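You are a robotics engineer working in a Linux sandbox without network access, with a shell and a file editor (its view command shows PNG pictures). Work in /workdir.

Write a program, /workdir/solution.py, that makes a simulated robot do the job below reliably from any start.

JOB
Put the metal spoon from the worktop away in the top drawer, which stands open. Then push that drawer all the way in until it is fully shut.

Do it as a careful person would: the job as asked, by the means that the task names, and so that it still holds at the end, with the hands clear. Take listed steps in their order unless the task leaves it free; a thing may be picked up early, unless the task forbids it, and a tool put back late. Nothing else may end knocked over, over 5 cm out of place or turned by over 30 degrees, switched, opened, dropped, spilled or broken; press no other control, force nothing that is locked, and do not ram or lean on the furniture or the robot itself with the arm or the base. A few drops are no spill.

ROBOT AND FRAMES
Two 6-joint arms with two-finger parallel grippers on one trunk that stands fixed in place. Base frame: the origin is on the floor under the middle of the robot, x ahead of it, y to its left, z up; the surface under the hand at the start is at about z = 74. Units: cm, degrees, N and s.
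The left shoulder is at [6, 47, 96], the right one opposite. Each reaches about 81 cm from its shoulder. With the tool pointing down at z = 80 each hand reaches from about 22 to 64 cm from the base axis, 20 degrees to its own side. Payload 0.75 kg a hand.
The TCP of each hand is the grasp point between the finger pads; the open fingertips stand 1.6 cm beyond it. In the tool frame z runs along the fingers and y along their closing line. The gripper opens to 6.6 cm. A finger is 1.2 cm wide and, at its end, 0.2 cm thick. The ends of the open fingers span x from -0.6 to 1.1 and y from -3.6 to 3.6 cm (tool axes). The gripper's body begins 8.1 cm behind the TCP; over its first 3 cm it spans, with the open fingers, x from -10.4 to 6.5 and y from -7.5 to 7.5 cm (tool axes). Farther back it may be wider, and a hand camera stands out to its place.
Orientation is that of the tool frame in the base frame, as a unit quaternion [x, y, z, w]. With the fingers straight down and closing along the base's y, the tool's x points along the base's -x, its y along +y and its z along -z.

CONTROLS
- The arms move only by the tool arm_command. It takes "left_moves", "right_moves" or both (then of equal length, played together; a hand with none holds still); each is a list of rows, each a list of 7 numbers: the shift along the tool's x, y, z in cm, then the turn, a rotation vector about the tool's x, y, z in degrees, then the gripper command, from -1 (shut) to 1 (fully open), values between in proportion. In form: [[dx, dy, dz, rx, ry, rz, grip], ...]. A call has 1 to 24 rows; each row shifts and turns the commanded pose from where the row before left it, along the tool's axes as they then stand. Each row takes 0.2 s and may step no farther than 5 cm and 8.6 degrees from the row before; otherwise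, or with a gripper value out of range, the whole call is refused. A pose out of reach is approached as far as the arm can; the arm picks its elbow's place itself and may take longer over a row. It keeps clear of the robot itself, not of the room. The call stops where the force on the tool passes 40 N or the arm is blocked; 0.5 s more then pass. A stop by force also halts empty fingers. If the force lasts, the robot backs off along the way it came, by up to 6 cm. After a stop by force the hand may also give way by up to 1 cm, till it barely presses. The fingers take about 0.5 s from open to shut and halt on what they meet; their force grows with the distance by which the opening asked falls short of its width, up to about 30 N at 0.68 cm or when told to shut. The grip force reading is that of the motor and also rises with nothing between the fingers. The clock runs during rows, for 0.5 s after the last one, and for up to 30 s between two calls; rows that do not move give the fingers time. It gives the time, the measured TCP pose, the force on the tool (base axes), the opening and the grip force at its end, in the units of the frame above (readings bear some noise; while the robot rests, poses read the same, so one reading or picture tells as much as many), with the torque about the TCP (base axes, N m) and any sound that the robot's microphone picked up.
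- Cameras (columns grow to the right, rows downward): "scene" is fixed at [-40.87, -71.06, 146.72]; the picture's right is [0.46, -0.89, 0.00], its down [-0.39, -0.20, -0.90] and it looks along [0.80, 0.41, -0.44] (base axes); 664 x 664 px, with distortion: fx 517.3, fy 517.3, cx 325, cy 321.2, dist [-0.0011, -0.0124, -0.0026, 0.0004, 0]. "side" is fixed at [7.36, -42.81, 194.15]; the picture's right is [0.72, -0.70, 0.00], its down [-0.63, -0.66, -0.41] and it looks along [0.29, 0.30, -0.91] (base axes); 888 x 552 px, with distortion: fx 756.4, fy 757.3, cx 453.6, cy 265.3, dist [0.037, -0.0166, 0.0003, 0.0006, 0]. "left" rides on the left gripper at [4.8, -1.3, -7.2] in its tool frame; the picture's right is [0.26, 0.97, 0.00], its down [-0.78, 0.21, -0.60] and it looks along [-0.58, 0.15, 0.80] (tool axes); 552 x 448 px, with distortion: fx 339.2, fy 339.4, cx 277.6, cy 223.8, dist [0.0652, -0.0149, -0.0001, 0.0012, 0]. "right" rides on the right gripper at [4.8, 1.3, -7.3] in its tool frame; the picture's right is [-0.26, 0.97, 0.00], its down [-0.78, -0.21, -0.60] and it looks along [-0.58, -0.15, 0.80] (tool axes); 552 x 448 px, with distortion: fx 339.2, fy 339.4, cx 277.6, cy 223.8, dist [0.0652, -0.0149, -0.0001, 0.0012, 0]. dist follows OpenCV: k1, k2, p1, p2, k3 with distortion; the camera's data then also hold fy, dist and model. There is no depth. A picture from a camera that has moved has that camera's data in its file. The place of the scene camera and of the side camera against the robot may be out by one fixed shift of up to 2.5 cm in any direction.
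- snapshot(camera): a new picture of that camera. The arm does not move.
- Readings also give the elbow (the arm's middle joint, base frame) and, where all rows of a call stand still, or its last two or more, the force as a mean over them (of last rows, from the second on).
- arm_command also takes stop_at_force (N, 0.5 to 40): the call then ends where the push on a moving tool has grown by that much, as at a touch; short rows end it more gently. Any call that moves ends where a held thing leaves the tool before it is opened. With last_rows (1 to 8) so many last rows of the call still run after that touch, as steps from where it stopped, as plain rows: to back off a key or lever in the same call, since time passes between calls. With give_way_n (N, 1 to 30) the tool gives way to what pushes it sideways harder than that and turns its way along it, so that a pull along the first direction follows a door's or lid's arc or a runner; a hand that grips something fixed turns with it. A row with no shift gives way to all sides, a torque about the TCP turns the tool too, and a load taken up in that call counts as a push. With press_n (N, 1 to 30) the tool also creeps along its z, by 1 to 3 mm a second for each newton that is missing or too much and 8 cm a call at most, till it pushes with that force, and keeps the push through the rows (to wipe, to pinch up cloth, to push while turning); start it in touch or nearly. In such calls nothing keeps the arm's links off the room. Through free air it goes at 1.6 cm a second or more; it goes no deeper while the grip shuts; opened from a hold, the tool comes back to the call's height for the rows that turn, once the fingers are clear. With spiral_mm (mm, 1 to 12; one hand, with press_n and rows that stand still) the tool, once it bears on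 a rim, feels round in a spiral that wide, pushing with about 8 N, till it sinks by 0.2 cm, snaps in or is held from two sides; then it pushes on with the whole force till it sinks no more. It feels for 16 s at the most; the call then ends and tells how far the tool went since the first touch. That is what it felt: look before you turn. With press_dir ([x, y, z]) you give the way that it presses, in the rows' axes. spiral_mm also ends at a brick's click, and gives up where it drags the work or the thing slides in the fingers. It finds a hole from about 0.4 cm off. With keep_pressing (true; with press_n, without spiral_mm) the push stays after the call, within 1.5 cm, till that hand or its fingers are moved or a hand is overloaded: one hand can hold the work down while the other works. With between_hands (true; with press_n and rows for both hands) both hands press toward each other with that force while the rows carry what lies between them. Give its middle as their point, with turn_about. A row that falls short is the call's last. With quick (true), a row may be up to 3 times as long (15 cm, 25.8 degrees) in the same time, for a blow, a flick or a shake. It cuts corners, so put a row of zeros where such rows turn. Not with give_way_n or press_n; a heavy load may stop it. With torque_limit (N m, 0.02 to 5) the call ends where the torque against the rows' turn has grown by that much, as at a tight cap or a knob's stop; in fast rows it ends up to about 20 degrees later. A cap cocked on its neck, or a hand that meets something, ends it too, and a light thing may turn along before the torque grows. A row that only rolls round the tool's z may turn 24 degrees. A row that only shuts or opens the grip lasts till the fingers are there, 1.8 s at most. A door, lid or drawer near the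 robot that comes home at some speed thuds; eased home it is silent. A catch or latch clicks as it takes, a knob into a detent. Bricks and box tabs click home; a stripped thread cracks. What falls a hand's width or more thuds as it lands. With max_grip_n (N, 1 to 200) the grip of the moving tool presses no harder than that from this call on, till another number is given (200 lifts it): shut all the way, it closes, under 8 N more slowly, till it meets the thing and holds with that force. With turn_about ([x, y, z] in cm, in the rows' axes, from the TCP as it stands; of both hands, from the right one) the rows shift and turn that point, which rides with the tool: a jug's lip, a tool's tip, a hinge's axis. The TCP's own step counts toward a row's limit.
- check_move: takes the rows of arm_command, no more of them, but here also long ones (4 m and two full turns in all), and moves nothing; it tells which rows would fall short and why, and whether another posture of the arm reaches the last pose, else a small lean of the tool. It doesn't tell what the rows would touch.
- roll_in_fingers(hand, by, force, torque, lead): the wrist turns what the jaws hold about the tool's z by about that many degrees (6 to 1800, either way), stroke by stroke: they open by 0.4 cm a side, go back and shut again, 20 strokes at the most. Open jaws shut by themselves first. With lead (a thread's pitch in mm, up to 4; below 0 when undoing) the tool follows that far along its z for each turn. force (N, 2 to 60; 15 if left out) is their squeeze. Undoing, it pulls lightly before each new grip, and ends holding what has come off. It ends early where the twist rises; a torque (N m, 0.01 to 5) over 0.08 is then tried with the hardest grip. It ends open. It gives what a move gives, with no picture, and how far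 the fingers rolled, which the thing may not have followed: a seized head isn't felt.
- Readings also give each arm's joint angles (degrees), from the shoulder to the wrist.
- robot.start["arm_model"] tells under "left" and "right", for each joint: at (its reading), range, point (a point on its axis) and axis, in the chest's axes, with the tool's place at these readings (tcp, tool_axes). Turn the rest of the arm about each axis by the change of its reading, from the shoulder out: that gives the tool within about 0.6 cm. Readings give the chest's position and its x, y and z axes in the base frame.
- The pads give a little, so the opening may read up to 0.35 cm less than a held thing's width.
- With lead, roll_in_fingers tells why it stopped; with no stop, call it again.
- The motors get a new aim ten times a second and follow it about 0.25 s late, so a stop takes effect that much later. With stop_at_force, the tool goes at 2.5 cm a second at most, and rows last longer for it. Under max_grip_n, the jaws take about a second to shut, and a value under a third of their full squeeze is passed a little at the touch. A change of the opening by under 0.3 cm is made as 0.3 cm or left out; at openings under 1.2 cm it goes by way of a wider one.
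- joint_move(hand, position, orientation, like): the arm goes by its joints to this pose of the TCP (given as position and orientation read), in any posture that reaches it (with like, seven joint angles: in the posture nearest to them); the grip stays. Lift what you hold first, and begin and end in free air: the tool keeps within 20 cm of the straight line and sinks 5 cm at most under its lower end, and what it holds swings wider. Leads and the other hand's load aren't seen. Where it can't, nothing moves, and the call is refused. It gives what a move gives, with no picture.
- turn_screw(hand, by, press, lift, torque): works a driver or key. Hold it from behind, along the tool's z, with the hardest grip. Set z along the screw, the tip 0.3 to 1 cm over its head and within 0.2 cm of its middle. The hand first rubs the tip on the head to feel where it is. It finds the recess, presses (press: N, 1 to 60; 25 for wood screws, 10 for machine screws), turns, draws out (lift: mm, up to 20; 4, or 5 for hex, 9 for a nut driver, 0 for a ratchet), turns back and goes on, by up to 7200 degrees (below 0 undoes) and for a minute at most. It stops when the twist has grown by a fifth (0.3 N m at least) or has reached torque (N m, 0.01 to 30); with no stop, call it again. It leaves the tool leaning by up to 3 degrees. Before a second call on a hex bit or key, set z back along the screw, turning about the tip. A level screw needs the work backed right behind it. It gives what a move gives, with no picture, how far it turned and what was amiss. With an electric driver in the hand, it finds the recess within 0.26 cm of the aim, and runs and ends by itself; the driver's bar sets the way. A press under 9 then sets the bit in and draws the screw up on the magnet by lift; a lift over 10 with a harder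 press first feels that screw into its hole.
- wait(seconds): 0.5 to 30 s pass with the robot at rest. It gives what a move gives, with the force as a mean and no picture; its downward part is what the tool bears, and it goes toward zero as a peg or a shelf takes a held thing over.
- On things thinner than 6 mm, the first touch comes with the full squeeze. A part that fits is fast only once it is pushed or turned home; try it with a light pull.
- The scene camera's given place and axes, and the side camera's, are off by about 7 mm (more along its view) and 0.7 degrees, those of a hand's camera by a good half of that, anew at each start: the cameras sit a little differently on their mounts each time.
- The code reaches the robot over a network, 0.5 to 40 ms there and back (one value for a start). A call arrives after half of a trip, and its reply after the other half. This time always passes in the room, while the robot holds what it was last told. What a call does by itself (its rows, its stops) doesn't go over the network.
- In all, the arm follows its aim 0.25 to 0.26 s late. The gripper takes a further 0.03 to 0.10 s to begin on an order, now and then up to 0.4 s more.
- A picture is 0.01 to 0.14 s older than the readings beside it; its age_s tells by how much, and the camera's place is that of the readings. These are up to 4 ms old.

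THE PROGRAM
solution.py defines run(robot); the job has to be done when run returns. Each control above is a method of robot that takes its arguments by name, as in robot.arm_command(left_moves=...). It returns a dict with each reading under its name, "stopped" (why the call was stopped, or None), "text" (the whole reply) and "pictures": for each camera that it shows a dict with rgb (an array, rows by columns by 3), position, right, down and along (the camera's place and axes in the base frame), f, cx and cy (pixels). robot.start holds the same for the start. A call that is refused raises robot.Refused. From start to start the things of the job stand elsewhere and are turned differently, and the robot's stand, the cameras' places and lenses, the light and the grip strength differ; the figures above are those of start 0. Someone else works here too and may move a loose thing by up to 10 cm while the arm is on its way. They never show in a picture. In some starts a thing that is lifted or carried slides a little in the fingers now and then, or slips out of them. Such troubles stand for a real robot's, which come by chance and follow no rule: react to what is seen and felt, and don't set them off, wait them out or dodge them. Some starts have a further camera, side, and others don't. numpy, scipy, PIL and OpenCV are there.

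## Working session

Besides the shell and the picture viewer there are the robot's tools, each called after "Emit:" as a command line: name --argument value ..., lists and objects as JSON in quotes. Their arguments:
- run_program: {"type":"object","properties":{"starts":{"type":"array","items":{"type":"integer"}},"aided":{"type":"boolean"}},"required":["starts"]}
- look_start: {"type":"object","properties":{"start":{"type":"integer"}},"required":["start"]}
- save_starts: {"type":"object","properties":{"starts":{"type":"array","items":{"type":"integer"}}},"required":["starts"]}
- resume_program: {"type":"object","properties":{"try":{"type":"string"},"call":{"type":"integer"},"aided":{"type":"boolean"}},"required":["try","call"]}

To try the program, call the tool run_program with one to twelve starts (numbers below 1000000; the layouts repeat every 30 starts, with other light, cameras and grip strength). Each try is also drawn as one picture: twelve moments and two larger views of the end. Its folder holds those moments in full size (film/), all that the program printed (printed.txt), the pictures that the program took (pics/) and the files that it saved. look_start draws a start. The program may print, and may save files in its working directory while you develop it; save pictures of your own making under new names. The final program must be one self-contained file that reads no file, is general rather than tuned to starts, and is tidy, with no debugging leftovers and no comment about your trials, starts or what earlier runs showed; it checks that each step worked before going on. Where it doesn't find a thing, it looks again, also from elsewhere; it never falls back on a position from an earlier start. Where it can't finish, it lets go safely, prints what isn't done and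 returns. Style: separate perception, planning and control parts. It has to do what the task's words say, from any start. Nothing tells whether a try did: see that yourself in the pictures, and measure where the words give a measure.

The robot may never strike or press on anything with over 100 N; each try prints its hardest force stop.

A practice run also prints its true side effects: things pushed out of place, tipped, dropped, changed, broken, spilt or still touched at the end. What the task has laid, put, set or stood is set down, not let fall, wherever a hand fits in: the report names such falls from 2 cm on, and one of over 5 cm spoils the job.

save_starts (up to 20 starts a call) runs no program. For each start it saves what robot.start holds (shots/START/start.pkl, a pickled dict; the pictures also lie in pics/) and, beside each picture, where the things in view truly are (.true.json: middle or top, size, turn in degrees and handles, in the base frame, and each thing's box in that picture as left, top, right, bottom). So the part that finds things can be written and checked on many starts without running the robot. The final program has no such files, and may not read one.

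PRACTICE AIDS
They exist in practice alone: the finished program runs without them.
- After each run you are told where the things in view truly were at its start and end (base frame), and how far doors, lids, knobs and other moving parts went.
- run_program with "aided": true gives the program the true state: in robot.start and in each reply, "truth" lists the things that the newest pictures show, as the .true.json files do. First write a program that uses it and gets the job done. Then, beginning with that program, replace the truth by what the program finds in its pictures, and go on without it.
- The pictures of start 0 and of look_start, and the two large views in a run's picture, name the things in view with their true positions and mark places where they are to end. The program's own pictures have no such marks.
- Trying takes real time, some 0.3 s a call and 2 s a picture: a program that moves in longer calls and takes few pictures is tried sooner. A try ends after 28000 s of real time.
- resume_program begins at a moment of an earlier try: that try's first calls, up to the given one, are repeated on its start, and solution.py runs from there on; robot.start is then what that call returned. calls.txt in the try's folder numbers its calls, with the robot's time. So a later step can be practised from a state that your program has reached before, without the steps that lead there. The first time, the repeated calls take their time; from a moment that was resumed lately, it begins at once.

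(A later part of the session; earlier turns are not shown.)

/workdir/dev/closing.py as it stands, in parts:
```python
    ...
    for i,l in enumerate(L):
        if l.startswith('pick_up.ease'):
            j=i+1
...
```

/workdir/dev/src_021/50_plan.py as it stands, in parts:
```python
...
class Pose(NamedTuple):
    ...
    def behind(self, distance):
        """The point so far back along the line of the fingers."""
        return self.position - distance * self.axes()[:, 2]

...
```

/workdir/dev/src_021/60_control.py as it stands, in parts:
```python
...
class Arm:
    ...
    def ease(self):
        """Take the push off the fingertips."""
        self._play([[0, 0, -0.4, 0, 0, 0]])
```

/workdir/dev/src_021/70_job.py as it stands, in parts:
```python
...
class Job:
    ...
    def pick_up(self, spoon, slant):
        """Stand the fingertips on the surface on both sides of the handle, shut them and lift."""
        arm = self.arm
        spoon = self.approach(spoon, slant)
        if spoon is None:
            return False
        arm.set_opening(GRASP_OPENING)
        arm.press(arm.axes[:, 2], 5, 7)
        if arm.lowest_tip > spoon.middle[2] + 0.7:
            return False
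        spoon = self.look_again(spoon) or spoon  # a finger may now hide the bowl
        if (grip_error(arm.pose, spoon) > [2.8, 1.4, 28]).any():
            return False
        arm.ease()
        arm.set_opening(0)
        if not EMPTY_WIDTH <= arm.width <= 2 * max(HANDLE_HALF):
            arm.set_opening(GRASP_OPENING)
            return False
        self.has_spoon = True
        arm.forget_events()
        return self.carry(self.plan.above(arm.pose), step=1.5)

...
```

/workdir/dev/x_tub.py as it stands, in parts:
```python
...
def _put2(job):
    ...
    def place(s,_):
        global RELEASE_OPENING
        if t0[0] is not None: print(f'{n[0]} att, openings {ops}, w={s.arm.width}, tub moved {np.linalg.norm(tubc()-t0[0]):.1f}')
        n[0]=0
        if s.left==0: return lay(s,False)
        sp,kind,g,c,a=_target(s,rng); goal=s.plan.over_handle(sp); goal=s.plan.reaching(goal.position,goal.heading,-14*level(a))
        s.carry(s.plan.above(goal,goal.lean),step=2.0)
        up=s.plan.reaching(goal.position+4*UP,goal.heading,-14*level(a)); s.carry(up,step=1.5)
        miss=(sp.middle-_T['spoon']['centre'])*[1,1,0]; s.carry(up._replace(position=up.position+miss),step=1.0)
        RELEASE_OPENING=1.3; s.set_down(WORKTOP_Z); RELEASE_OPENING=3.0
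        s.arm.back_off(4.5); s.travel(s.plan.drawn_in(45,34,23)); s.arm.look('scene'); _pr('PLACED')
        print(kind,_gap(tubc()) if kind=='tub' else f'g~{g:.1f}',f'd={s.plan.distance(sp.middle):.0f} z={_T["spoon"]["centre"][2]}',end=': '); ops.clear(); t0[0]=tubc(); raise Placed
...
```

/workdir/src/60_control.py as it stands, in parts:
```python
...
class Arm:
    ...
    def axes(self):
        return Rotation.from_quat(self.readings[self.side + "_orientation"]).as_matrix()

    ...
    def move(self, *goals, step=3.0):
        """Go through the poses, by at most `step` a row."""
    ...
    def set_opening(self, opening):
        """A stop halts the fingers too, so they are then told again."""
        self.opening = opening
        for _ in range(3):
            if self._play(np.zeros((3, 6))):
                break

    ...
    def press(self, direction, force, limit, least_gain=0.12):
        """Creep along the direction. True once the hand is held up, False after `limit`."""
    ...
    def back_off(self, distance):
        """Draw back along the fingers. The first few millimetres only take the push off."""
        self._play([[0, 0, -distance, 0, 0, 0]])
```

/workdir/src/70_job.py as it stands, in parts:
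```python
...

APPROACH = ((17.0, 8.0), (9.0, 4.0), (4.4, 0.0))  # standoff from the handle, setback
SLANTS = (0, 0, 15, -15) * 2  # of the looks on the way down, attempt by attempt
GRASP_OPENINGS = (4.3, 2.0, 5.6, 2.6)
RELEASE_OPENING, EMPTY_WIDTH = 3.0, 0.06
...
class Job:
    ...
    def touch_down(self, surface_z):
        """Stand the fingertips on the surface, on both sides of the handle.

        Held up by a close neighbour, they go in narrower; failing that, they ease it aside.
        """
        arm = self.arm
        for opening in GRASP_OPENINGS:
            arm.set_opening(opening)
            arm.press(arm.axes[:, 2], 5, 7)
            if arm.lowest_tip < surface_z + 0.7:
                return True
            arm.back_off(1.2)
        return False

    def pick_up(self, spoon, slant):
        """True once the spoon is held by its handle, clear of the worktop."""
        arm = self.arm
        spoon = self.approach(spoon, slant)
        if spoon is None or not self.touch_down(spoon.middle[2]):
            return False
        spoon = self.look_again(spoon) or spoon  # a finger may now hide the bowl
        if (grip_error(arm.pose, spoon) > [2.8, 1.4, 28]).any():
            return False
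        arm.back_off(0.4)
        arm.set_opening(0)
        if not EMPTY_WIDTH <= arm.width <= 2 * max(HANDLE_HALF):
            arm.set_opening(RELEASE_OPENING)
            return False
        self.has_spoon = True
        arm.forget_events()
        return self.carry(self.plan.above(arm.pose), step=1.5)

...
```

```bash
cd /workdir; f(){ awk -v n=$2 '/^PLACED/{c++} c==n' runs/025_start$1/trace.txt | grep -v 'set_down\|look_at\|find_spoon None' | sed 's/ q7=[-0-9]* dr=[-0-9.]*//; s/pick_up\.//; s/touch_down\.//; s/  */ /g' | head -$3; echo; }; f 12 1 50; f 17 3 45; f 3 2 30
```

```text
PLACED
 [12] find_spoon [ 58.04 -47.09 91. ] -102 score=0.59
approach.travel.move t=57.5 p=[56.42, -40.15, 108.58] h=-100 ln=9 F=[-23. -2. -12.] w=6.58 sp=[57.1, -46.7, 91.9],-102.0,17 tub=[65.0, -49.4, 92.7] 
 [13] find_spoon [ 57.65 -47.18 91. ] -103 score=0.74
approach.move t=59.8 p=[58.28, -43.91, 101.14] h=-103 ln=1 F=[-28. -1. -10.] w=6.58 sp=[57.1, -46.7, 91.9],-102.0,17 tub=[65.0, -49.4, 92.7] 
 [14] find_spoon [ 57.63 -47.15 91. ] -102 score=0.74
approach.move t=62.1 p=[57.83, -47.89, 96.11] h=-102 ln=0 F=[18. 2. 10.] w=6.57 sp=[57.1, -46.7, 91.9],-102.0,17 tub=[65.0, -50.0, 92.7] 
 [15] find_spoon [ 57.44 -47.36 91. ] -102 score=0.70
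set_opening t=64.1 p=[57.8, -48.16, 96.06] h=-102 ln=0 F=[23. 1. 11.] w=4.28 sp=[57.1, -46.7, 91.9],-102.0,17 tub=[64.1, -49.9, 92.7] 
press t=66.2 p=[57.79, -48.17, 96.04] h=-102 ln=0 F=[20. 1. 11.] w=4.28 sp=[57.1, -46.7, 91.9],-102.0,17 tub=[64.0, -49.9, 92.7] 
back_off t=67.0 p=[57.62, -48.34, 96.73] h=-102 ln=0 F=[-17. -0. -5.] w=4.27 sp=[57.1, -46.7, 91.9],-102.0,17 tub=[64.0, -49.9, 92.7] 
set_opening t=68.4 p=[57.6, -48.35, 96.95] h=-102 ln=1 F=[-21. 2. -7.] w=1.97 sp=[57.1, -46.7, 91.9],-102.0,17 tub=[64.0, -49.9, 92.7] 
press t=70.5 p=[57.74, -48.4, 96.02] h=-102 ln=0 F=[2. 0. 9.] w=1.94 sp=[57.1, -46.7, 91.9],-102.0,17 tub=[64.0, -49.9, 92.7] 
press t=72.6 p=[57.78, -48.42, 96.02] h=-102 ln=1 F=[12. 1. 16.] w=1.94 sp=[57.1, -46.7, 91.9],-102.0,17 tub=[64.1, -49.9, 92.7] 
back_off t=73.4 p=[57.49, -48.4, 96.12] h=-102 ln=0 F=[-21. 0. -6.] w=1.97 sp=[57.1, -46.7, 91.9],-102.0,17 tub=[64.0, -49.9, 92.7] 
set_opening t=74.7 p=[57.56, -48.41, 96.28] h=-102 ln=0 F=[-21. 2. -6.] w=5.57 sp=[57.1, -46.7, 91.9],-102.0,17 tub=[64.0, -49.9, 92.7] 
press t=76.8 p=[57.78, -48.42, 96.04] h=-102 ln=1 F=[-10. 1. 2.] w=5.55 sp=[57.1, -46.7, 91.9],-102.0,17 tub=[64.1, -49.9, 92.7] 
press t=79.0 p=[57.85, -48.45, 96.02] h=-102 ln=1 F=[-4. -0. 8.] w=5.57 sp=[57.1, -46.7, 91.9],-102.0,17 tub=[64.2, -50.0, 92.7] 
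back_off t=79.7 p=[57.51, -48.44, 96.29] h=-102 ln=0 F=[-24. 0. -6.] w=5.57 sp=[57.1, -46.7, 91.9],-102.0,17 tub=[64.1, -50.0, 92.7] 
set_opening t=81.0 p=[57.53, -48.44, 96.33] h=-102 ln=0 F=[-8. 1. -0.] w=2.57 sp=[57.1, -46.7, 91.9],-102.0,17 tub=[64.1, -50.0, 92.7] 
press t=83.2 p=[57.75, -48.47, 96.0] h=-102 ln=1 F=[-7. 0. 5.] w=2.55 sp=[57.1, -46.7, 91.9],-102.0,17 tub=[64.1, -50.0, 92.7] 
press t=85.3 p=[57.77, -48.47, 96.0] h=-103 ln=1 F=[-4. 1. 5.] w=2.56 sp=[57.1, -46.7, 91.9],-102.0,17 tub=[64.2, -50.0, 92.7] 
back_off t=86.0 p=[57.49, -48.46, 96.34] h=-103 ln=0 F=[-23. 2. -6.] w=2.57 sp=[57.1, -46.7, 91.9],-102.0,17 tub=[64.1, -50.0, 92.7] 
travel.rise.move t=87.2 p=[57.54, -48.48, 100.6] h=-102 ln=0 F=[-26. 1. -9.] w=2.57 sp=[57.1, -46.7, 91.9],-102.0,17 tub=[64.1, -50.0, 92.7] 
 [16] find_spoon [ 57.68 -48.51 91. ] -102 score=0.56
approach.travel.move t=95.2 p=[55.94, -41.99, 110.63] h=-102 ln=10 F=[-22. -2. -11.] w=6.57 sp=[57.1, -46.7, 91.9],-102.0,17 tub=[64.1, -50.0, 92.7] 
 [17] find_spoon [ 57.75 -46.76 91. ] -104 score=0.66
approach.move t=97.7 p=[58.59, -43.48, 101.21] h=-104 ln=2 F=[-19. -0. -6.] w=6.57 sp=[57.1, -46.7, 91.9],-102.0,17 tub=[64.1, -50.0, 92.7] 
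 [18] find_spoon [ 57.55 -47.04 91. ] -103 score=0.73
approach.move t=100.0 p=[57.79, -47.69, 96.12] h=-102 ln=0 F=[23. 2. 10.] w=6.57 sp=[57.1, -46.7, 91.9],-102.0,17 tub=[64.0, -50.8, 92.7] 
 [19] find_spoon [ 57.4 -47.34 91. ] -102 score=0.72
approach.move t=101.3 p=[57.18, -48.43, 96.12] h=-102 ln=0 F=[24. 0. 9.] w=6.58 sp=[57.1, -46.7, 91.9],-102.0,17 tub=[63.5, -51.5, 92.7] 
 [20] find_spoon [ 57.38 -47.39 91. ] -102 score=0.66
set_opening t=103.3 p=[57.09, -48.65, 96.09] h=-102 ln=1 F=[14. 0. 5.] w=4.29 sp=[56.8, -46.7, 91.9],-104.0,17 tub=[62.6, -51.3, 92.7] 
press t=105.4 p=[57.1, -48.74, 96.04] h=-103 ln=0 F=[20. 0. 13.] w=4.27 sp=[56.8, -46.7, 91.9],-104.0,17 tub=[62.6, -51.3, 92.7] 
back_off t=106.2 p=[56.85, -48.71, 96.47] h=-103 ln=0 F=[-16. 1. -6.] w=4.29 sp=[56.8, -46.7, 91.9],-104.0,17 tub=[62.6, -51.3, 92.7] 
set_opening t=107.5 p=[56.87, -48.74, 96.52] h=-103 ln=0 F=[-10. 1. -4.] w=1.99 sp=[56.8, -46.7, 91.9],-104.0,17 tub=[62.6, -51.3, 92.7] 
press t=109.6 p=[57.05, -48.77, 96.03] h=-103 ln=0 F=[ 2. -1. 5.] w=1.96 sp=[56.8, -46.7, 91.9],-104.0,17 tub=[62.7, -51.3, 92.7] 
press t=111.8 p=[57.06, -48.77, 96.02] h=-103 ln=1 F=[ 9. -1. 13.] w=1.96 sp=[56.8, -46.7, 91.9],-104.0,17 tub=[62.7, -51.3, 92.7] 
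back_off t=112.5 p=[56.82, -48.78, 96.24] h=-103 ln=0 F=[-22. 0. -6.] w=1.99 sp=[56.8, -46.7, 91.9],-104.0,17 tub=[62.6, -51.3, 92.7] 
set_opening t=113.8 p=[56.83, -48.78, 96.3] h=-103 ln=0 F=[-10. 0. 0.] w=5.59 sp=[56.8, -46.7, 91.9],-104.0,17 tub=[62.6, -51.3, 92.7] 
press t=116.0 p=[57.06, -48.8, 96.02] h=-103 ln=1 F=[-10. -1. 4.] w=5.57 sp=[56.8, -46.7, 91.9],-104.0,17 tub=[62.7, -51.3, 92.7] 
press t=118.1 p=[57.11, -48.78, 96.01] h=-102 ln=2 F=[ 5. 0. 12.] w=5.59 sp=[56.8, -46.7, 91.9],-104.0,17 tub=[62.8, -51.3, 92.7] 
back_off t=118.8 p=[56.77, -48.76, 96.28] h=-103 ln=0 F=[-23. 1. -6.] w=5.59 sp=[56.8, -46.7, 91.9],-104.0,17 tub=[62.7, -51.3, 92.7] 
set_opening t=120.2 p=[56.76, -48.82, 96.35] h=-103 ln=0 F=[-20. 0. -4.] w=2.58 sp=[56.8, -46.7, 91.9],-104.0,17 tub=[62.7, -51.3, 92.7] 
press t=122.3 p=[57.03, -48.83, 95.99] h=-103 ln=1 F=[-4. -0. 6.] w=2.56 sp=[56.8, -46.7, 91.9],-104.0,17 tub=[62.7, -51.3, 92.7] 
press t=124.4 p=[57.04, -48.82, 95.99] h=-103 ln=1 F=[-5. 1. 6.] w=2.58 sp=[56.8, -46.7, 91.9],-104.0,17 tub=[62.8, -51.3, 92.7] 
back_off t=125.2 p=[56.74, -48.8, 96.41] h=-102 ln=0 F=[-22. 0. -6.] w=2.58 sp=[56.8, -46.7, 91.9],-104.0,17 tub=[62.7, -51.3, 92.7] 
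travel.rise.move t=126.3 p=[56.75, -48.67, 100.54] h=-102 ln=0 F=[-24. 1. -9.] w=2.58 sp=[56.8, -46.7, 91.9],-104.0,17 tub=[62.7, -51.3, 92.7] 
 [21] find_spoon [ 57.62 -47.73 91. ] -104 score=0.68

PLACED
 [30] find_spoon [ 63.89 -40.53 91. ] 42 score=0.66
approach.travel.move t=179.9 p=[56.44, -44.52, 108.59] h=43 ln=7 F=[-25. -1. -13.] w=6.61 sp=[62.4, -38.9, 91.9],43.0,14 tub=[68.1, -44.2, 92.7] 
 [31] find_spoon [ 63.24 -39.12 91. ] 42 score=0.67
approach.move t=182.3 p=[60.17, -41.66, 101.17] h=43 ln=6 F=[-28. -3. -8.] w=6.61 sp=[62.4, -38.9, 91.9],43.0,14 tub=[68.1, -44.2, 92.7] 
 [32] find_spoon [ 62.81 -38.83 91. ] 40 score=0.74
approach.move t=184.6 p=[62.87, -38.29, 97.02] h=41 ln=11 F=[5. 1. 7.] w=6.61 sp=[62.4, -38.9, 91.9],43.0,14 tub=[68.1, -44.2, 92.7] 
 [33] find_spoon [ 62.89 -38.19 91. ] 40 score=0.69
set_opening t=186.6 p=[62.9, -38.3, 96.83] h=41 ln=11 F=[-2. -0. 5.] w=4.31 sp=[62.4, -38.9, 91.9],43.0,14 tub=[68.1, -44.2, 92.7] 
press t=188.8 p=[63.36, -38.24, 95.93] h=41 ln=12 F=[18. 2. 17.] w=4.28 sp=[62.4, -38.9, 91.9],43.0,14 tub=[68.2, -44.2, 92.7] 
press t=190.9 p=[63.36, -38.24, 95.93] h=41 ln=12 F=[ 7. 1. 15.] w=4.28 sp=[62.4, -38.9, 91.9],43.0,14 tub=[68.2, -44.2, 92.7] 
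back_off t=191.7 p=[63.21, -38.23, 95.97] h=41 ln=11 F=[-4. -1. 1.] w=4.34 sp=[62.4, -38.9, 91.9],43.0,14 tub=[68.1, -44.2, 92.7] 
set_opening t=193.0 p=[63.19, -38.36, 96.07] h=41 ln=11 F=[19. 2. 9.] w=2.1 sp=[62.4, -38.9, 91.9],43.0,14 tub=[67.4, -43.5, 92.7] 
press t=195.2 p=[63.2, -38.37, 96.06] h=41 ln=11 F=[17. 1. 13.] w=2.07 sp=[62.4, -38.9, 91.9],43.0,14 tub=[67.4, -43.5, 92.7] 
back_off t=195.9 p=[62.88, -38.39, 96.08] h=40 ln=10 F=[-5. -1. -2.] w=2.07 sp=[62.4, -38.9, 91.9],43.0,14 tub=[67.2, -43.4, 92.7] 
set_opening t=197.2 p=[62.72, -38.31, 96.08] h=41 ln=10 F=[-13. -3. -4.] w=5.57 sp=[62.4, -38.9, 91.9],43.0,14 tub=[67.4, -43.6, 92.7] 
press t=199.4 p=[63.15, -38.27, 95.91] h=41 ln=11 F=[11. 1. 13.] w=5.57 sp=[62.4, -38.9, 91.9],43.0,14 tub=[67.6, -43.6, 92.7] 
press t=201.5 p=[63.15, -38.27, 95.9] h=41 ln=11 F=[10. 1. 12.] w=5.57 sp=[62.4, -38.9, 91.9],43.0,14 tub=[67.6, -43.6, 92.7] 
back_off t=202.3 p=[62.86, -38.29, 95.96] h=40 ln=10 F=[-18. -3. -7.] w=5.6 sp=[62.4, -38.9, 91.9],43.0,14 tub=[67.4, -43.6, 92.7] 
set_opening t=203.6 p=[62.87, -38.39, 96.09] h=40 ln=10 F=[-16. -2. -5.] w=2.6 sp=[62.4, -38.9, 91.9],43.0,14 tub=[66.4, -42.6, 92.7] 
press t=205.8 p=[63.25, -38.31, 96.01] h=40 ln=11 F=[ 7. 0. 12.] w=2.58 sp=[62.4, -38.9, 91.9],43.0,14 tub=[66.6, -42.6, 92.7] 
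press t=207.9 p=[63.25, -38.3, 96.02] h=40 ln=11 F=[-1. -1. 9.] w=2.58 sp=[62.4, -38.9, 91.9],43.0,14 tub=[66.6, -42.6, 92.7] 
back_off t=208.6 p=[62.86, -38.34, 96.06] h=40 ln=10 F=[-21. -3. -5.] w=2.6 sp=[62.4, -38.9, 91.9],43.0,14 tub=[66.4, -42.6, 92.7] 
travel.rise.move t=209.8 p=[63.06, -38.3, 98.18] h=41 ln=11 F=[-2. -0. -9.] w=2.58 sp=[62.4, -38.9, 91.9],43.0,14 tub=[66.4, -42.6, 92.7] 
 [34] find_spoon [ 63.34 -40.42 91. ] 41 score=0.72
approach.travel.move t=214.9 p=[55.15, -45.23, 110.71] h=41 ln=8 F=[-24. -0. -12.] w=6.58 sp=[62.4, -38.9, 91.9],43.0,14 tub=[66.4, -42.6, 92.7] 
 [35] find_spoon [ 63.34 -38.99 91. ] 41 score=0.68
approach.move t=217.7 p=[60.17, -41.47, 100.77] h=41 ln=7 F=[-26. -4. -10.] w=6.58 sp=[62.4, -38.9, 91.9],43.0,14 tub=[66.4, -42.6, 92.7] 
 [36] find_spoon [ 63.18 -38.32 91. ] 41 score=0.72
approach.move t=220.2 p=[63.15, -37.95, 96.44] h=42 ln=10 F=[-27. -5. -5.] w=6.58 sp=[62.4, -38.9, 91.9],43.0,14 tub=[66.4, -42.6, 92.7] 
 [37] find_spoon [ 62.8 -38.03 91. ] 40 score=0.65
set_opening t=222.2 p=[63.21, -37.79, 96.41] h=42 ln=11 F=[-25. -6. -4.] w=4.28 sp=[62.4, -38.9, 91.9],43.0,14 tub=[66.4, -42.6, 92.7] 
press t=224.4 p=[63.92, -37.71, 95.93] h=42 ln=12 F=[14. 2. 14.] w=4.28 sp=[62.4, -38.9, 91.9],43.0,14 tub=[66.6, -42.6, 92.7] 
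press t=226.5 p=[63.91, -37.7, 95.93] h=42 ln=12 F=[ 5. 1. 13.] w=4.28 sp=[62.4, -38.9, 91.9],43.0,14 tub=[66.6, -42.6, 92.7] 
back_off t=227.2 p=[63.5, -37.76, 95.99] h=42 ln=11 F=[-30. -5. -7.] w=4.28 sp=[62.4, -38.9, 91.9],43.0,14 tub=[66.4, -42.6, 92.7] 
set_opening t=228.6 p=[63.55, -37.71, 96.08] h=42 ln=11 F=[-18. -3. -3.] w=2.1 sp=[61.6, -38.0, 91.9],35.0,14 tub=[66.0, -42.1, 92.7] 
press t=230.7 p=[63.9, -37.64, 96.03] h=42 ln=12 F=[15. 2. 15.] w=2.02 sp=[61.6, -38.0, 91.9],35.0,14 tub=[66.3, -42.1, 92.7] 
back_off t=231.6 p=[63.5, -37.72, 96.15] h=42 ln=11 F=[-30. -4. -7.] w=1.99 sp=[61.6, -38.0, 91.9],35.0,14 tub=[66.1, -42.1, 92.7] 
set_opening t=232.9 p=[63.5, -37.68, 96.13] h=42 ln=11 F=[-3. -0. 0.] w=5.6 sp=[61.6, -38.0, 91.9],35.0,14 tub=[66.1, -42.1, 92.7] 
press t=235.1 p=[64.02, -37.62, 95.9] h=42 ln=12 F=[10. 2. 14.] w=5.57 sp=[61.6, -38.0, 91.9],35.0,14 tub=[66.4, -42.1, 92.7] 
press t=237.2 p=[64.07, -37.62, 95.89] h=42 ln=12 F=[11. 3. 16.] w=5.57 sp=[61.6, -38.0, 91.9],35.0,14 tub=[66.4, -42.1, 92.7] 
back_off t=237.9 p=[63.84, -37.65, 95.9] h=42 ln=12 F=[-16. -2. 0.] w=5.63 sp=[61.6, -38.0, 91.9],35.0,14 tub=[66.3, -42.2, 92.7] 
set_opening t=239.3 p=[63.69, -37.64, 96.02] h=42 ln=11 F=[14. 2. 11.] w=2.72 sp=[61.6, -37.7, 91.9],37.0,14 tub=[65.9, -41.9, 92.7] 
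press t=241.4 p=[63.73, -37.64, 96.01] h=42 ln=12 F=[16. 1. 14.] w=2.72 sp=[61.6, -37.7, 91.9],37.0,14 tub=[65.9, -41.9, 92.7] 
back_off t=242.2 p=[63.37, -37.69, 96.08] h=42 ln=10 F=[-22. -3. -8.] w=2.63 sp=[61.6, -37.7, 91.9],37.0,14 tub=[65.7, -41.9, 92.7] 

PLACED
 [21] find_spoon [ 59.41 -52.64 91. ] 151 score=0.51
approach.travel.move t=117.5 p=[59.8, -54.55, 107.77] h=149 ln=17 F=[-24. 3. -10.] w=6.59 sp=[59.4, -52.4, 91.9],149.0,14 tub=[63.1, -45.1, 92.7] 
 [22] find_spoon [ 59.75 -51.25 91. ] 141 score=0.74
approach.move t=119.7 p=[61.06, -53.49, 101.2] h=141 ln=8 F=[-22. 2. -5.] w=6.59 sp=[59.4, -52.4, 91.9],149.0,14 tub=[63.1, -45.1, 92.7] 
 [23] find_spoon [ 59.54 -51.63 91. ] 141 score=0.76
approach.move t=121.9 p=[58.97, -51.05, 96.49] h=141 ln=0 F=[ 9. -1. 6.] w=6.59 sp=[59.4, -52.4, 91.9],149.0,14 tub=[63.1, -45.1, 92.7] 
 [24] find_spoon [ 59.11 -51.9 91. ] 141 score=0.63
set_opening t=123.8 p=[58.86, -51.03, 96.37] h=141 ln=0 F=[-15. 2. -4.] w=4.29 sp=[59.4, -52.4, 91.9],149.0,14 tub=[63.1, -45.1, 92.7] 
press t=126.0 p=[59.0, -51.01, 95.95] h=141 ln=1 F=[ 7. -1. 9.] w=4.29 sp=[59.4, -52.4, 91.9],149.0,14 tub=[63.2, -45.1, 92.7] 
press t=128.1 p=[59.01, -51.01, 95.94] h=141 ln=1 F=[-4. 0. 4.] w=4.29 sp=[59.4, -52.4, 91.9],149.0,14 tub=[63.3, -45.1, 92.7] 
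back_off t=128.9 p=[58.94, -51.0, 96.67] h=141 ln=0 F=[-27. 2. -7.] w=4.29 sp=[59.4, -52.4, 91.9],149.0,14 tub=[63.2, -45.1, 92.7] 
set_opening t=130.2 p=[59.03, -51.02, 96.67] h=141 ln=0 F=[-9. 0. 0.] w=1.99 sp=[59.4, -52.4, 91.9],149.0,14 tub=[63.2, -45.1, 92.7] 
press t=132.4 p=[59.14, -51.09, 94.64] h=141 ln=0 F=[10. -2. 9.] w=1.99 sp=[59.4, -52.4, 91.9],149.0,14 tub=[63.3, -45.0, 92.7] 
press t=134.5 p=[59.21, -51.14, 94.18] h=141 ln=0 F=[ 9. -1. 10.] w=1.99 sp=[59.4, -52.4, 91.9],149.0,13 tub=[63.4, -44.8, 92.7] 
press t=136.7 p=[59.22, -51.14, 94.18] h=141 ln=0 F=[17. -2. 14.] w=1.99 sp=[59.4, -52.4, 91.9],149.0,13 tub=[63.4, -44.8, 92.7] 
back_off t=137.4 p=[58.88, -51.08, 94.48] h=141 ln=1 F=[-22. 1. -6.] w=1.99 sp=[59.3, -52.4, 91.9],149.0,14 tub=[63.4, -44.8, 92.7] 
set_opening t=138.8 p=[58.89, -51.11, 94.52] h=141 ln=1 F=[-13. 1. -3.] w=5.62 sp=[59.3, -52.4, 91.9],149.0,14 tub=[64.5, -43.0, 92.7] 
press t=140.9 p=[59.11, -51.09, 92.96] h=141 ln=0 F=[ 6. -1. 5.] w=5.58 sp=[59.3, -52.4, 91.9],149.0,14 tub=[64.6, -42.9, 92.7] 
press t=143.1 p=[59.07, -51.12, 92.65] h=141 ln=0 F=[-11. 0. 2.] w=5.62 sp=[59.3, -52.4, 91.9],149.0,14 tub=[64.6, -42.8, 92.7] 
press t=145.2 p=[59.05, -51.12, 92.65] h=141 ln=0 F=[-14. 1. 1.] w=5.62 sp=[59.3, -52.4, 91.9],149.0,14 tub=[64.6, -42.8, 92.7] 
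 [25] find_spoon [ 59.04 -51.66 91. ] 141 score=0.53
back_off t=146.7 p=[59.03, -51.12, 92.66] h=141 ln=0 F=[-16. 1. -2.] w=5.58 sp=[59.3, -52.4, 91.9],149.0,14 tub=[64.6, -42.8, 92.7] 
set_opening t=148.3 p=[59.0, -51.08, 92.64] h=141 ln=0 F=[-10. -0. -0.] w=0.35 sp=[59.7, -51.7, 91.9],150.0,17 tub=[64.6, -42.8, 92.7] 
carry.move t=150.0 p=[59.04, -50.95, 99.36] h=141 ln=1 F=[-16. 1. -8.] w=0.35 sp=[59.8, -51.5, 98.6],151.0,17 tub=[64.6, -42.8, 92.7] 
TARGET tub [ 65.01 -49.64 91. ] -6 d 59.1 g 1.1
carry.move t=155.4 p=[65.63, -49.76, 101.03] h=-2 ln=24 F=[16. -2. 6.] w=0.35 sp=[65.0, -49.6, 100.0],8.0,35 tub=[64.6, -42.8, 92.7] 
carry.move t=156.1 p=[65.89, -49.72, 101.16] h=-8 ln=25 F=[-2. 0. -0.] w=0.35 sp=[65.4, -49.5, 100.2],2.0,37 tub=[64.6, -42.8, 92.7] 
carry.move t=157.5 p=[66.15, -49.8, 96.64] h=-8 ln=22 F=[-30. 4. -8.] w=0.35 sp=[65.5, -49.5, 95.8],1.0,36 tub=[64.6, -42.8, 92.7] 
carry.move t=158.3 p=[65.65, -49.79, 94.42] h=-9 ln=20 F=[32. -4. 5.] w=0.35 sp=[65.0, -49.5, 93.6],1.0,34 tub=[64.6, -42.8, 92.7] 
```

```bash
cd /workdir; grep -v 'look_at\|find_spoon None' runs/025_start4/trace.txt | sed 's/ q7=[-0-9]* dr=[-0-9.]*//; s/pick_up\.//; s/touch_down\.//; s/  */ /g; s/ tub=.*//' | awk '/^PLACED/{c++} c==1' | tail -32
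python - <<'E'
p='src/70_job.py'; s=open(p).read()
s=s.replace("((17.0, 8.0), (9.0, 4.0), (4.4, 0.0))","((17.0, 8.0), (10.0, 4.0), (5.6, 0.0))")
s=s.replace("GRASP_OPENINGS = (4.3, 2.0, 5.6, 2.6)","GRASP_OPENINGS = (4.3, 2.8, 2.2)")
a=s.index('        Held up by a close neighbour'); b=s.index('    def pick_up')
s=s[:a]+'''        Held up by a close neighbour, they ease it aside a little and go in again, narrower.
        """
        arm, hover = self.arm, self.arm.pose
        for opening in GRASP_OPENINGS:
            arm.set_opening(opening)
            arm.press(arm.axes[:, 2], 5, 7)
            if arm.lowest_tip < surface_z + 0.7:
                return True
            arm.ease()
            arm.set_opening(opening + 2)
            arm.move(hover._replace(position=hover.behind(1)), step=1.5)
        return False

'''+s[b:]
s=s.replace('arm.back_off(0.4)','arm.ease()')
open(p,'w').write(s)
E
cp dev/src_021/60_control.py src/; sed -i 's/s.arm.back_off(4.5)/s.arm._play([[0,0,-4.5,0,0,0]])/' dev/x_tub.py; diff -r src dev/src_021; ./build.sh "" dev/x_tub.py
```

```text
PLACED
 [12] find_spoon [ 62.48 -29.57 91. ] 96 score=0.65
approach.travel.move t=51.2 p=[57.9, -37.64, 109.49] h=95 ln=16 F=[-23. -3. -11.] w=6.6 sp=[61.2, -29.7, 91.9],95.0,14
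 [13] find_spoon [ 61.86 -28.6 91. ] 95 score=0.64
approach.move t=53.9 p=[60.53, -32.29, 100.97] h=96 ln=12 F=[-26. -8. -8.] w=6.6 sp=[61.2, -29.7, 91.9],95.0,14
 [14] find_spoon [ 61.48 -29.06 91. ] 95 score=0.72
approach.move t=56.2 p=[60.82, -28.31, 96.35] h=96 ln=10 F=[-28. -11. -6.] w=6.6 sp=[61.2, -29.7, 91.9],95.0,14
 [15] find_spoon [ 61.51 -28.76 91. ] 95 score=0.60
set_opening t=58.1 p=[61.01, -28.25, 96.33] h=95 ln=10 F=[-28. -10. -9.] w=4.3 sp=[61.2, -29.7, 91.9],95.0,14
press t=60.2 p=[61.53, -28.07, 94.32] h=95 ln=11 F=[9. 3. 7.] w=4.3 sp=[61.2, -29.7, 91.9],95.0,14
press t=62.4 p=[61.88, -27.97, 93.05] h=95 ln=11 F=[ 6. 1. 16.] w=4.43 sp=[61.2, -29.7, 91.9],95.0,14
press t=64.5 p=[61.86, -27.96, 93.05] h=95 ln=11 F=[-5. -1. 10.] w=4.4 sp=[61.2, -29.7, 91.9],95.0,14
 [16] find_spoon [ 61.59 -28.53 91. ] 95 score=0.40
back_off t=65.9 p=[61.75, -28.0, 93.05] h=95 ln=11 F=[-25. -10. -2.] w=4.27 sp=[61.2, -29.7, 91.9],95.0,14
set_opening t=67.2 p=[61.76, -27.95, 92.87] h=95 ln=11 F=[-2. -2. 3.] w=0.34 sp=[61.8, -29.6, 91.9],98.0,17
carry.move t=68.9 p=[61.72, -27.85, 97.78] h=95 ln=15 F=[10. 4. -3.] w=0.34 sp=[61.9, -29.5, 96.7],98.0,13
TARGET tub [ 59.03 -41.75 91. ] 204 d 53.3 g 0.8
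carry.move t=74.5 p=[59.62, -36.66, 99.84] h=-59 ln=11 F=[23. 6. 4.] w=0.31 sp=[59.1, -35.2, 98.8],-55.0,37
carry.move t=78.0 p=[58.44, -42.04, 100.85] h=-155 ln=14 F=[28. 6. 5.] w=0.0 sp=[60.2, -41.8, 100.6],-149.0,105
carry.move t=79.3 p=[57.93, -42.34, 96.42] h=-156 ln=14 F=[25. 4. 5.] w=0.0 sp=[59.7, -42.1, 96.2],-149.0,105
carry.move t=80.0 p=[57.49, -42.06, 95.89] h=-156 ln=14 F=[25. 4. 4.] w=0.0 sp=[59.3, -41.9, 95.7],-150.0,105
set_down.press t=82.1 p=[57.52, -42.01, 94.3] h=-156 ln=14 F=[17. 3. 3.] w=0.0 sp=[59.3, -41.8, 94.1],-150.0,105
set_down.press t=84.2 p=[57.61, -42.0, 92.84] h=-156 ln=15 F=[7. 2. 6.] w=0.0 sp=[59.4, -41.8, 92.7],-150.0,105
set_down.press t=86.4 p=[57.63, -41.92, 92.62] h=-156 ln=15 F=[ 5. 2. 10.] w=0.0 sp=[59.4, -41.7, 92.5],-150.0,110
set_down.press t=88.5 p=[57.64, -41.92, 92.61] h=-156 ln=15 F=[ 1. 1. 10.] w=0.0 sp=[59.4, -41.7, 92.5],-150.0,110
set_down.back_off t=89.2 p=[57.63, -41.91, 92.62] h=-156 ln=15 F=[18. 4. 11.] w=0.0 sp=[59.4, -41.7, 92.5],-150.0,110
set_down.set_opening t=90.9 p=[57.73, -42.23, 92.8] h=-156 ln=15 F=[ 4. -1. 2.] w=1.25 sp=[59.4, -41.6, 92.3],-150.0,113
back_off t=91.6 p=[56.74, -41.11, 94.56] h=-156 ln=14 F=[-3. -2. -9.] w=1.3 sp=[58.7, -40.5, 91.8],-153.0,167
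travel.rise.move t=93.0 p=[56.5, -40.97, 102.29] h=-156 ln=2 F=[-23. -2. -9.] w=1.3 sp=[58.7, -40.7, 92.0],-153.0,177
travel.move t=98.3 p=[35.93, -26.4, 115.15] h=4 ln=1 F=[ -1. -2. -10.] w=6.56 sp=[58.7, -40.7, 92.0],-153.0,177
travel.move t=100.0 p=[30.51, -22.88, 118.52] h=44 ln=1 F=[ -0. -1. -10.] w=6.56 sp=[58.7, -40.7, 92.0],-153.0,177
diff -r src/70_job.py dev/src_021/70_job.py
3c3
< APPROACH = ((17.0, 8.0), (10.0, 4.0), (5.6, 0.0))  # standoff from the handle, setback
---
> APPROACH = ((17.0, 8.0), (9.0, 4.0), (4.4, 0.0))  # standoff from the handle, setback
5,6c5
< GRASP_OPENINGS = (4.3, 2.8, 2.2)
< RELEASE_OPENING, EMPTY_WIDTH = 3.0, 0.06
---
> GRASP_OPENING, RELEASE_OPENING, EMPTY_WIDTH = 4.3, 3.0, 0.06
162,177d160
<     def touch_down(self, surface_z):
<         """Stand the fingertips on the surface, on both sides of the handle.
< 
<         Held up by a close neighbour, they ease it aside a little and go in again, narrower.
<         """
<         arm, hover = self.arm, self.arm.pose
<         for opening in GRASP_OPENINGS:
<             arm.set_opening(opening)
<             arm.press(arm.axes[:, 2], 5, 7)
<             if arm.lowest_tip < surface_z + 0.7:
<                 return True
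<             arm.ease()
<             arm.set_opening(opening + 2)
<             arm.move(hover._replace(position=hover.behind(1)), step=1.5)
<         return False
< 
179c162
<         """True once the spoon is held by its handle, clear of the worktop."""
---
>         """Stand the fingertips on the surface on both sides of the handle, shut them and lift."""
182c165,169
<         if spoon is None or not self.touch_down(spoon.middle[2]):
---
>         if spoon is None:
>             return False
>         arm.set_opening(GRASP_OPENING)
>         arm.press(arm.axes[:, 2], 5, 7)
>         if arm.lowest_tip > spoon.middle[2] + 0.7:
190c177
<             arm.set_opening(RELEASE_OPENING)
---
>             arm.set_opening(GRASP_OPENING)
1060 solution.py
```

Emit:
run_program --starts '[2,3,4,12,14,16,17,5]' --aided true

```text
start 2: the program ran to its end; ended at 305 s after 185 calls; force stops 0; side effects: none; picture: runs/026_start2/film.png
truly, at the start (base frame, cm): spoon middle [41.0, -49.2, 91.9], turned 123.0 degrees; top sink unit drawer inside top [58.4, -15.3, 76.8], turned -135.0 degrees; top sink unit drawer middle [53.7, -10.6, 78.7], slid to 32.0 (shut 0.0, open 47.5); tub of dish soap paste middle [64.3, -48.7, 92.7], turned -135.0 degrees
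truly, at the end (base frame, cm): spoon middle [64.6, -38.4, 77.7], turned 43.0 degrees; top sink unit drawer middle [76.3, -33.3, 78.7], slid to -0.0 (shut 0.0, open 47.5)
truly, parts that move: top sink unit drawer slides from 0 (shut) to 475 (open) mm: 320 at the start, -0 to 320 on the way, -0 at the end; tap spout turns from 0 (shut) to 60 (open) degrees: 0 at the start, 0 to 0 on the way, 0 at the end; second sink unit drawer slides from 0 (shut) to 475 (open) mm: 0 at the start, 0 to 0 on the way, 0 at the end; third sink unit drawer slides from 0 (shut) to 475 (open) mm: 0 at the start, 0 to 0 on the way, 0 at the end
tub gap=2.5@1.8 d=51 z=91.9: 1 att, openings [4.3, 6.3, 2.8, 0], w=0.36, tub moved 0.9
glove g~2.7 d=60 z=91.9: 3 att, openings [4.3, 4.3, 4.3, 0], w=0.34, tub moved 0.0
tub gap=2.3@-0.9 d=52 z=91.9: 1 att, openings [4.3, 6.3, 2.8, 0], w=0.34, tub moved 1.6
The spoon lies in the top drawer, and the drawer is shut.

start 3: the program ran to its end; ended at 254 s after 150 calls; force stops 0; side effects: none; picture: runs/026_start3/film.png
truly, at the start (base frame, cm): spoon middle [52.2, -36.3, 91.9], turned -133.0 degrees; top sink unit drawer inside top [58.4, -15.3, 76.8], turned -135.0 degrees; top sink unit drawer middle [53.7, -10.6, 78.7], slid to 32.0 (shut 0.0, open 47.5); tub of dish soap paste middle [64.6, -49.0, 92.7], turned -135.0 degrees; oven glove middle [78.7, -24.8, 92.4], turned -130.0 degrees
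truly, at the end (base frame, cm): spoon middle [65.8, -36.4, 77.7], turned 52.0 degrees; top sink unit drawer middle [76.3, -33.3, 78.7], slid to -0.0 (shut 0.0, open 47.5)
truly, parts that move: top sink unit drawer slides from 0 (shut) to 475 (open) mm: 320 at the start, 0 to 320 on the way, -0 at the end; second sink unit drawer slides from 0 (shut) to 475 (open) mm: 0 at the start, 0 to 0 on the way, 0 at the end; third sink unit drawer slides from 0 (shut) to 475 (open) mm: 0 at the start, 0 to 0 on the way, 0 at the end
tub gap=2.0@3.5 d=51 z=91.9: 1 att, openings [4.3, 6.3, 2.8, 0], w=0.27, tub moved 0.9
tub gap=2.8@3.1 d=52 z=91.9: 1 att, openings [4.3, 0], w=0.27, tub moved 0.2
glove g~2.5 d=59 z=91.9: 1 att, openings [4.3, 0], w=0.35, tub moved 0.0
The spoon lies in the top drawer, and the drawer is shut.

start 4: the program ran to its end; ended at 271 s after 168 calls; force stops 1, the hardest at 40 N; side effects: none; picture: runs/026_start4/film.png
truly, at the start (base frame, cm): spoon middle [42.7, -46.5, 91.9], turned 10.0 degrees; top sink unit drawer inside top [58.4, -15.3, 76.8], turned -135.0 degrees; top sink unit drawer middle [53.7, -10.6, 78.7], slid to 32.0 (shut 0.0, open 47.5); tub of dish soap paste middle [62.7, -47.2, 92.7], turned -135.0 degrees
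truly, at the end (base frame, cm): spoon middle [63.9, -37.6, 77.7], turned 47.0 degrees; top sink unit drawer middle [76.3, -33.3, 78.7], slid to -0.0 (shut 0.0, open 47.5)
truly, parts that move: top sink unit drawer slides from 0 (shut) to 475 (open) mm: 320 at the start, 0 to 320 on the way, -0 at the end; second sink unit drawer slides from 0 (shut) to 475 (open) mm: 0 at the start, 0 to 0 on the way, 0 at the end; third sink unit drawer slides from 0 (shut) to 475 (open) mm: 0 at the start, 0 to 0 on the way, 0 at the end
tub gap=1.9@2.3 d=51 z=91.9: 1 att, openings [4.3, 6.3, 2.8, 0], w=0.29, tub moved 1.5
tub gap=2.4@1.9 d=53 z=91.9: 1 att, openings [4.3, 6.3, 2.8, 0], w=0.41, tub moved 0.9
tub gap=2.2@0.2 d=60 z=91.9: 1 att, openings [4.3, 0], w=0.42, tub moved 0.0
The spoon lies in the top drawer, and the drawer is shut.

start 12: the program ran to its end; ended at 273 s after 164 calls; force stops 0; side effects: none; picture: runs/026_start12/film.png
truly, at the start (base frame, cm): spoon middle [40.5, -45.9, 91.9], turned -60.0 degrees; top sink unit drawer inside top [58.4, -15.3, 76.8], turned -135.0 degrees; top sink unit drawer middle [53.7, -10.6, 78.7], slid to 32.0 (shut 0.0, open 47.5); tub of dish soap paste middle [65.0, -49.4, 92.7], turned -135.0 degrees
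truly, at the end (base frame, cm): spoon middle [67.3, -35.2, 77.7], turned 42.0 degrees; top sink unit drawer middle [76.3, -33.3, 78.7], slid to -0.0 (shut 0.0, open 47.5)
truly, parts that move: top sink unit drawer slides from 0 (shut) to 475 (open) mm: 320 at the start, 0 to 320 on the way, -0 at the end; second sink unit drawer slides from 0 (shut) to 475 (open) mm: 0 at the start, 0 to 0 on the way, 0 at the end; spray bottle trigger turns from 0 (shut) to 20 (open) degrees: -0 at the start, -0 to -0 on the way, -0 at the end; third sink unit drawer slides from 0 (shut) to 475 (open) mm: 0 at the start, 0 to 0 on the way, 0 at the end
tub gap=3.8@0.9 d=51 z=91.9: 1 att, openings [4.3, 0], w=0.35, tub moved 0.0
tub gap=2.6@3.0 d=62 z=91.9: 1 att, openings [4.3, 0], w=0.4, tub moved 1.3
tub gap=2.6@1.0 d=53 z=91.9: 1 att, openings [4.3, 6.3, 2.8, 0], w=0.42, tub moved 0.9
The spoon lies in the top drawer, and the drawer is shut.

start 14: the program ran to its end; ended at 286 s after 174 calls; force stops 0; side effects: none; picture: runs/026_start14/film.png
truly, at the start (base frame, cm): spoon middle [42.2, -37.3, 91.9], turned 52.0 degrees; top sink unit drawer inside top [58.4, -15.3, 76.8], turned -135.0 degrees; top sink unit drawer middle [53.7, -10.6, 78.7], slid to 32.0 (shut 0.0, open 47.5); tub of dish soap paste middle [64.1, -48.5, 92.7], turned -135.0 degrees; oven glove middle [78.7, -24.8, 92.4], turned -130.0 degrees
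truly, at the end (base frame, cm): top sink unit drawer middle [76.3, -33.3, 78.7], slid to -0.0 (shut 0.0, open 47.5)
truly, parts that move: top sink unit drawer slides from 0 (shut) to 475 (open) mm: 320 at the start, 0 to 320 on the way, -0 at the end; second sink unit drawer slides from 0 (shut) to 475 (open) mm: 0 at the start, 0 to 0 on the way, 0 at the end; tap spout turns from 0 (shut) to 60 (open) degrees: 0 at the start, 0 to 0 on the way, 0 at the end; third sink unit drawer slides from 0 (shut) to 475 (open) mm: 0 at the start, 0 to 0 on the way, 0 at the end
tub gap=2.1@-1.2 d=54 z=91.9: 1 att, openings [4.3, 6.3, 2.8, 0], w=0.3, tub moved 1.4
tub gap=2.1@2.6 d=53 z=91.9: 1 att, openings [4.3, 6.3, 2.8, 0], w=0.34, tub moved 1.7
tub gap=2.3@2.1 d=57 z=91.9: 1 att, openings [4.3, 0], w=0.3, tub moved 1.0
The spoon lies in the top drawer, and the drawer is shut.

start 16: the program ran to its end; ended at 254 s after 147 calls; force stops 0; side effects: none; picture: runs/026_start16/film.png
truly, at the start (base frame, cm): spoon middle [54.8, -38.5, 91.9], turned -114.0 degrees; top sink unit drawer inside top [61.9, -11.8, 76.8], turned -135.0 degrees; top sink unit drawer middle [57.2, -7.1, 78.7], slid to 32.0 (shut 0.0, open 47.5); tub of dish soap paste middle [67.3, -44.7, 92.7], turned -135.0 degrees
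truly, at the end (base frame, cm): spoon middle [69.6, -32.7, 77.7], turned 44.0 degrees; top sink unit drawer middle [79.9, -29.7, 78.7], slid to -0.0 (shut 0.0, open 47.5)
truly, parts that move: top sink unit drawer slides from 0 (shut) to 475 (open) mm: 320 at the start, -0 to 320 on the way, -0 at the end; second sink unit drawer slides from 0 (shut) to 475 (open) mm: 0 at the start, 0 to 0 on the way, 0 at the end; third sink unit drawer slides from 0 (shut) to 475 (open) mm: 0 at the start, 0 to 0 on the way, 0 at the end
tub gap=2.3@1.3 d=57 z=91.9: 1 att, openings [4.3, 6.3, 2.8, 0], w=0.31, tub moved 0.9
tub gap=2.1@1.5 d=59 z=91.9: 1 att, openings [4.3, 0], w=0.33, tub moved 1.0
tub gap=2.3@-0.2 d=59 z=91.9: 1 att, openings [4.3, 0], w=0.33, tub moved 0.8
The spoon lies in the top drawer, and the drawer is shut.

start 17: the program ran to its end; ended at 267 s after 170 calls; force stops 0; side effects: none; picture: runs/026_start17/film.png
truly, at the start (base frame, cm): spoon middle [50.6, -39.6, 91.9], turned 40.0 degrees; top sink unit drawer inside top [61.9, -11.8, 76.8], turned -135.0 degrees; top sink unit drawer middle [57.2, -7.1, 78.7], slid to 32.0 (shut 0.0, open 47.5); tub of dish soap paste middle [66.1, -43.5, 92.7], turned -135.0 degrees
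truly, at the end (base frame, cm): spoon middle [70.0, -32.3, 77.7], turned 46.0 degrees; top sink unit drawer middle [79.9, -29.7, 78.7], slid to -0.0 (shut 0.0, open 47.5)
truly, parts that move: top sink unit drawer slides from 0 (shut) to 475 (open) mm: 320 at the start, 0 to 320 on the way, -0 at the end; second sink unit drawer slides from 0 (shut) to 475 (open) mm: 0 at the start, 0 to 0 on the way, 0 at the end; tap spout turns from 0 (shut) to 60 (open) degrees: 0 at the start, 0 to 0 on the way, 0 at the end; third sink unit drawer slides from 0 (shut) to 475 (open) mm: 0 at the start, 0 to 0 on the way, 0 at the end
tub gap=2.5@1.8 d=55 z=91.9: 1 att, openings [4.3, 6.3, 2.8, 0], w=0.31, tub moved 0.9
tub gap=1.8@2.2 d=60 z=91.9: 1 att, openings [4.3, 6.3, 2.8, 0], w=0.42, tub moved 1.0
tub gap=2.2@1.5 d=57 z=91.9: 1 att, openings [4.3, 6.3, 2.8, 0], w=0.34, tub moved 0.8
The spoon lies in the top drawer, and the drawer is shut.

start 5: the program ran to its end; ended at 245 s after 149 calls; force stops 0; side effects: none; picture: runs/026_start5/film.png
truly, at the start (base frame, cm): spoon middle [48.7, -48.6, 91.9], turned 6.0 degrees; top sink unit drawer inside top [58.4, -15.3, 76.8], turned -135.0 degrees; top sink unit drawer middle [53.7, -10.6, 78.7], slid to 32.0 (shut 0.0, open 47.5); tub of dish soap paste middle [64.6, -54.2, 92.7], turned -135.0 degrees
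truly, at the end (base frame, cm): spoon middle [65.5, -35.5, 77.7], turned 39.0 degrees; top sink unit drawer middle [76.3, -33.3, 78.7], slid to -0.0 (shut 0.0, open 47.5)
truly, parts that move: top sink unit drawer slides from 0 (shut) to 475 (open) mm: 320 at the start, -0 to 320 on the way, -0 at the end; second sink unit drawer slides from 0 (shut) to 475 (open) mm: 0 at the start, 0 to 0 on the way, 0 at the end; third sink unit drawer slides from 0 (shut) to 475 (open) mm: 0 at the start, 0 to 0 on the way, 0 at the end
tub gap=2.0@3.2 d=54 z=91.9: 1 att, openings [4.3, 6.3, 2.8, 0], w=0.41, tub moved 1.1
glove g~2.4 d=58 z=91.9: 1 att, openings [4.3, 0], w=0.38, tub moved 0.0
tub gap=2.2@1.6 d=55 z=91.9: 1 att, openings [4.3, 0], w=0.32, tub moved 0.7
The spoon lies in the top drawer, and the drawer is shut.
```

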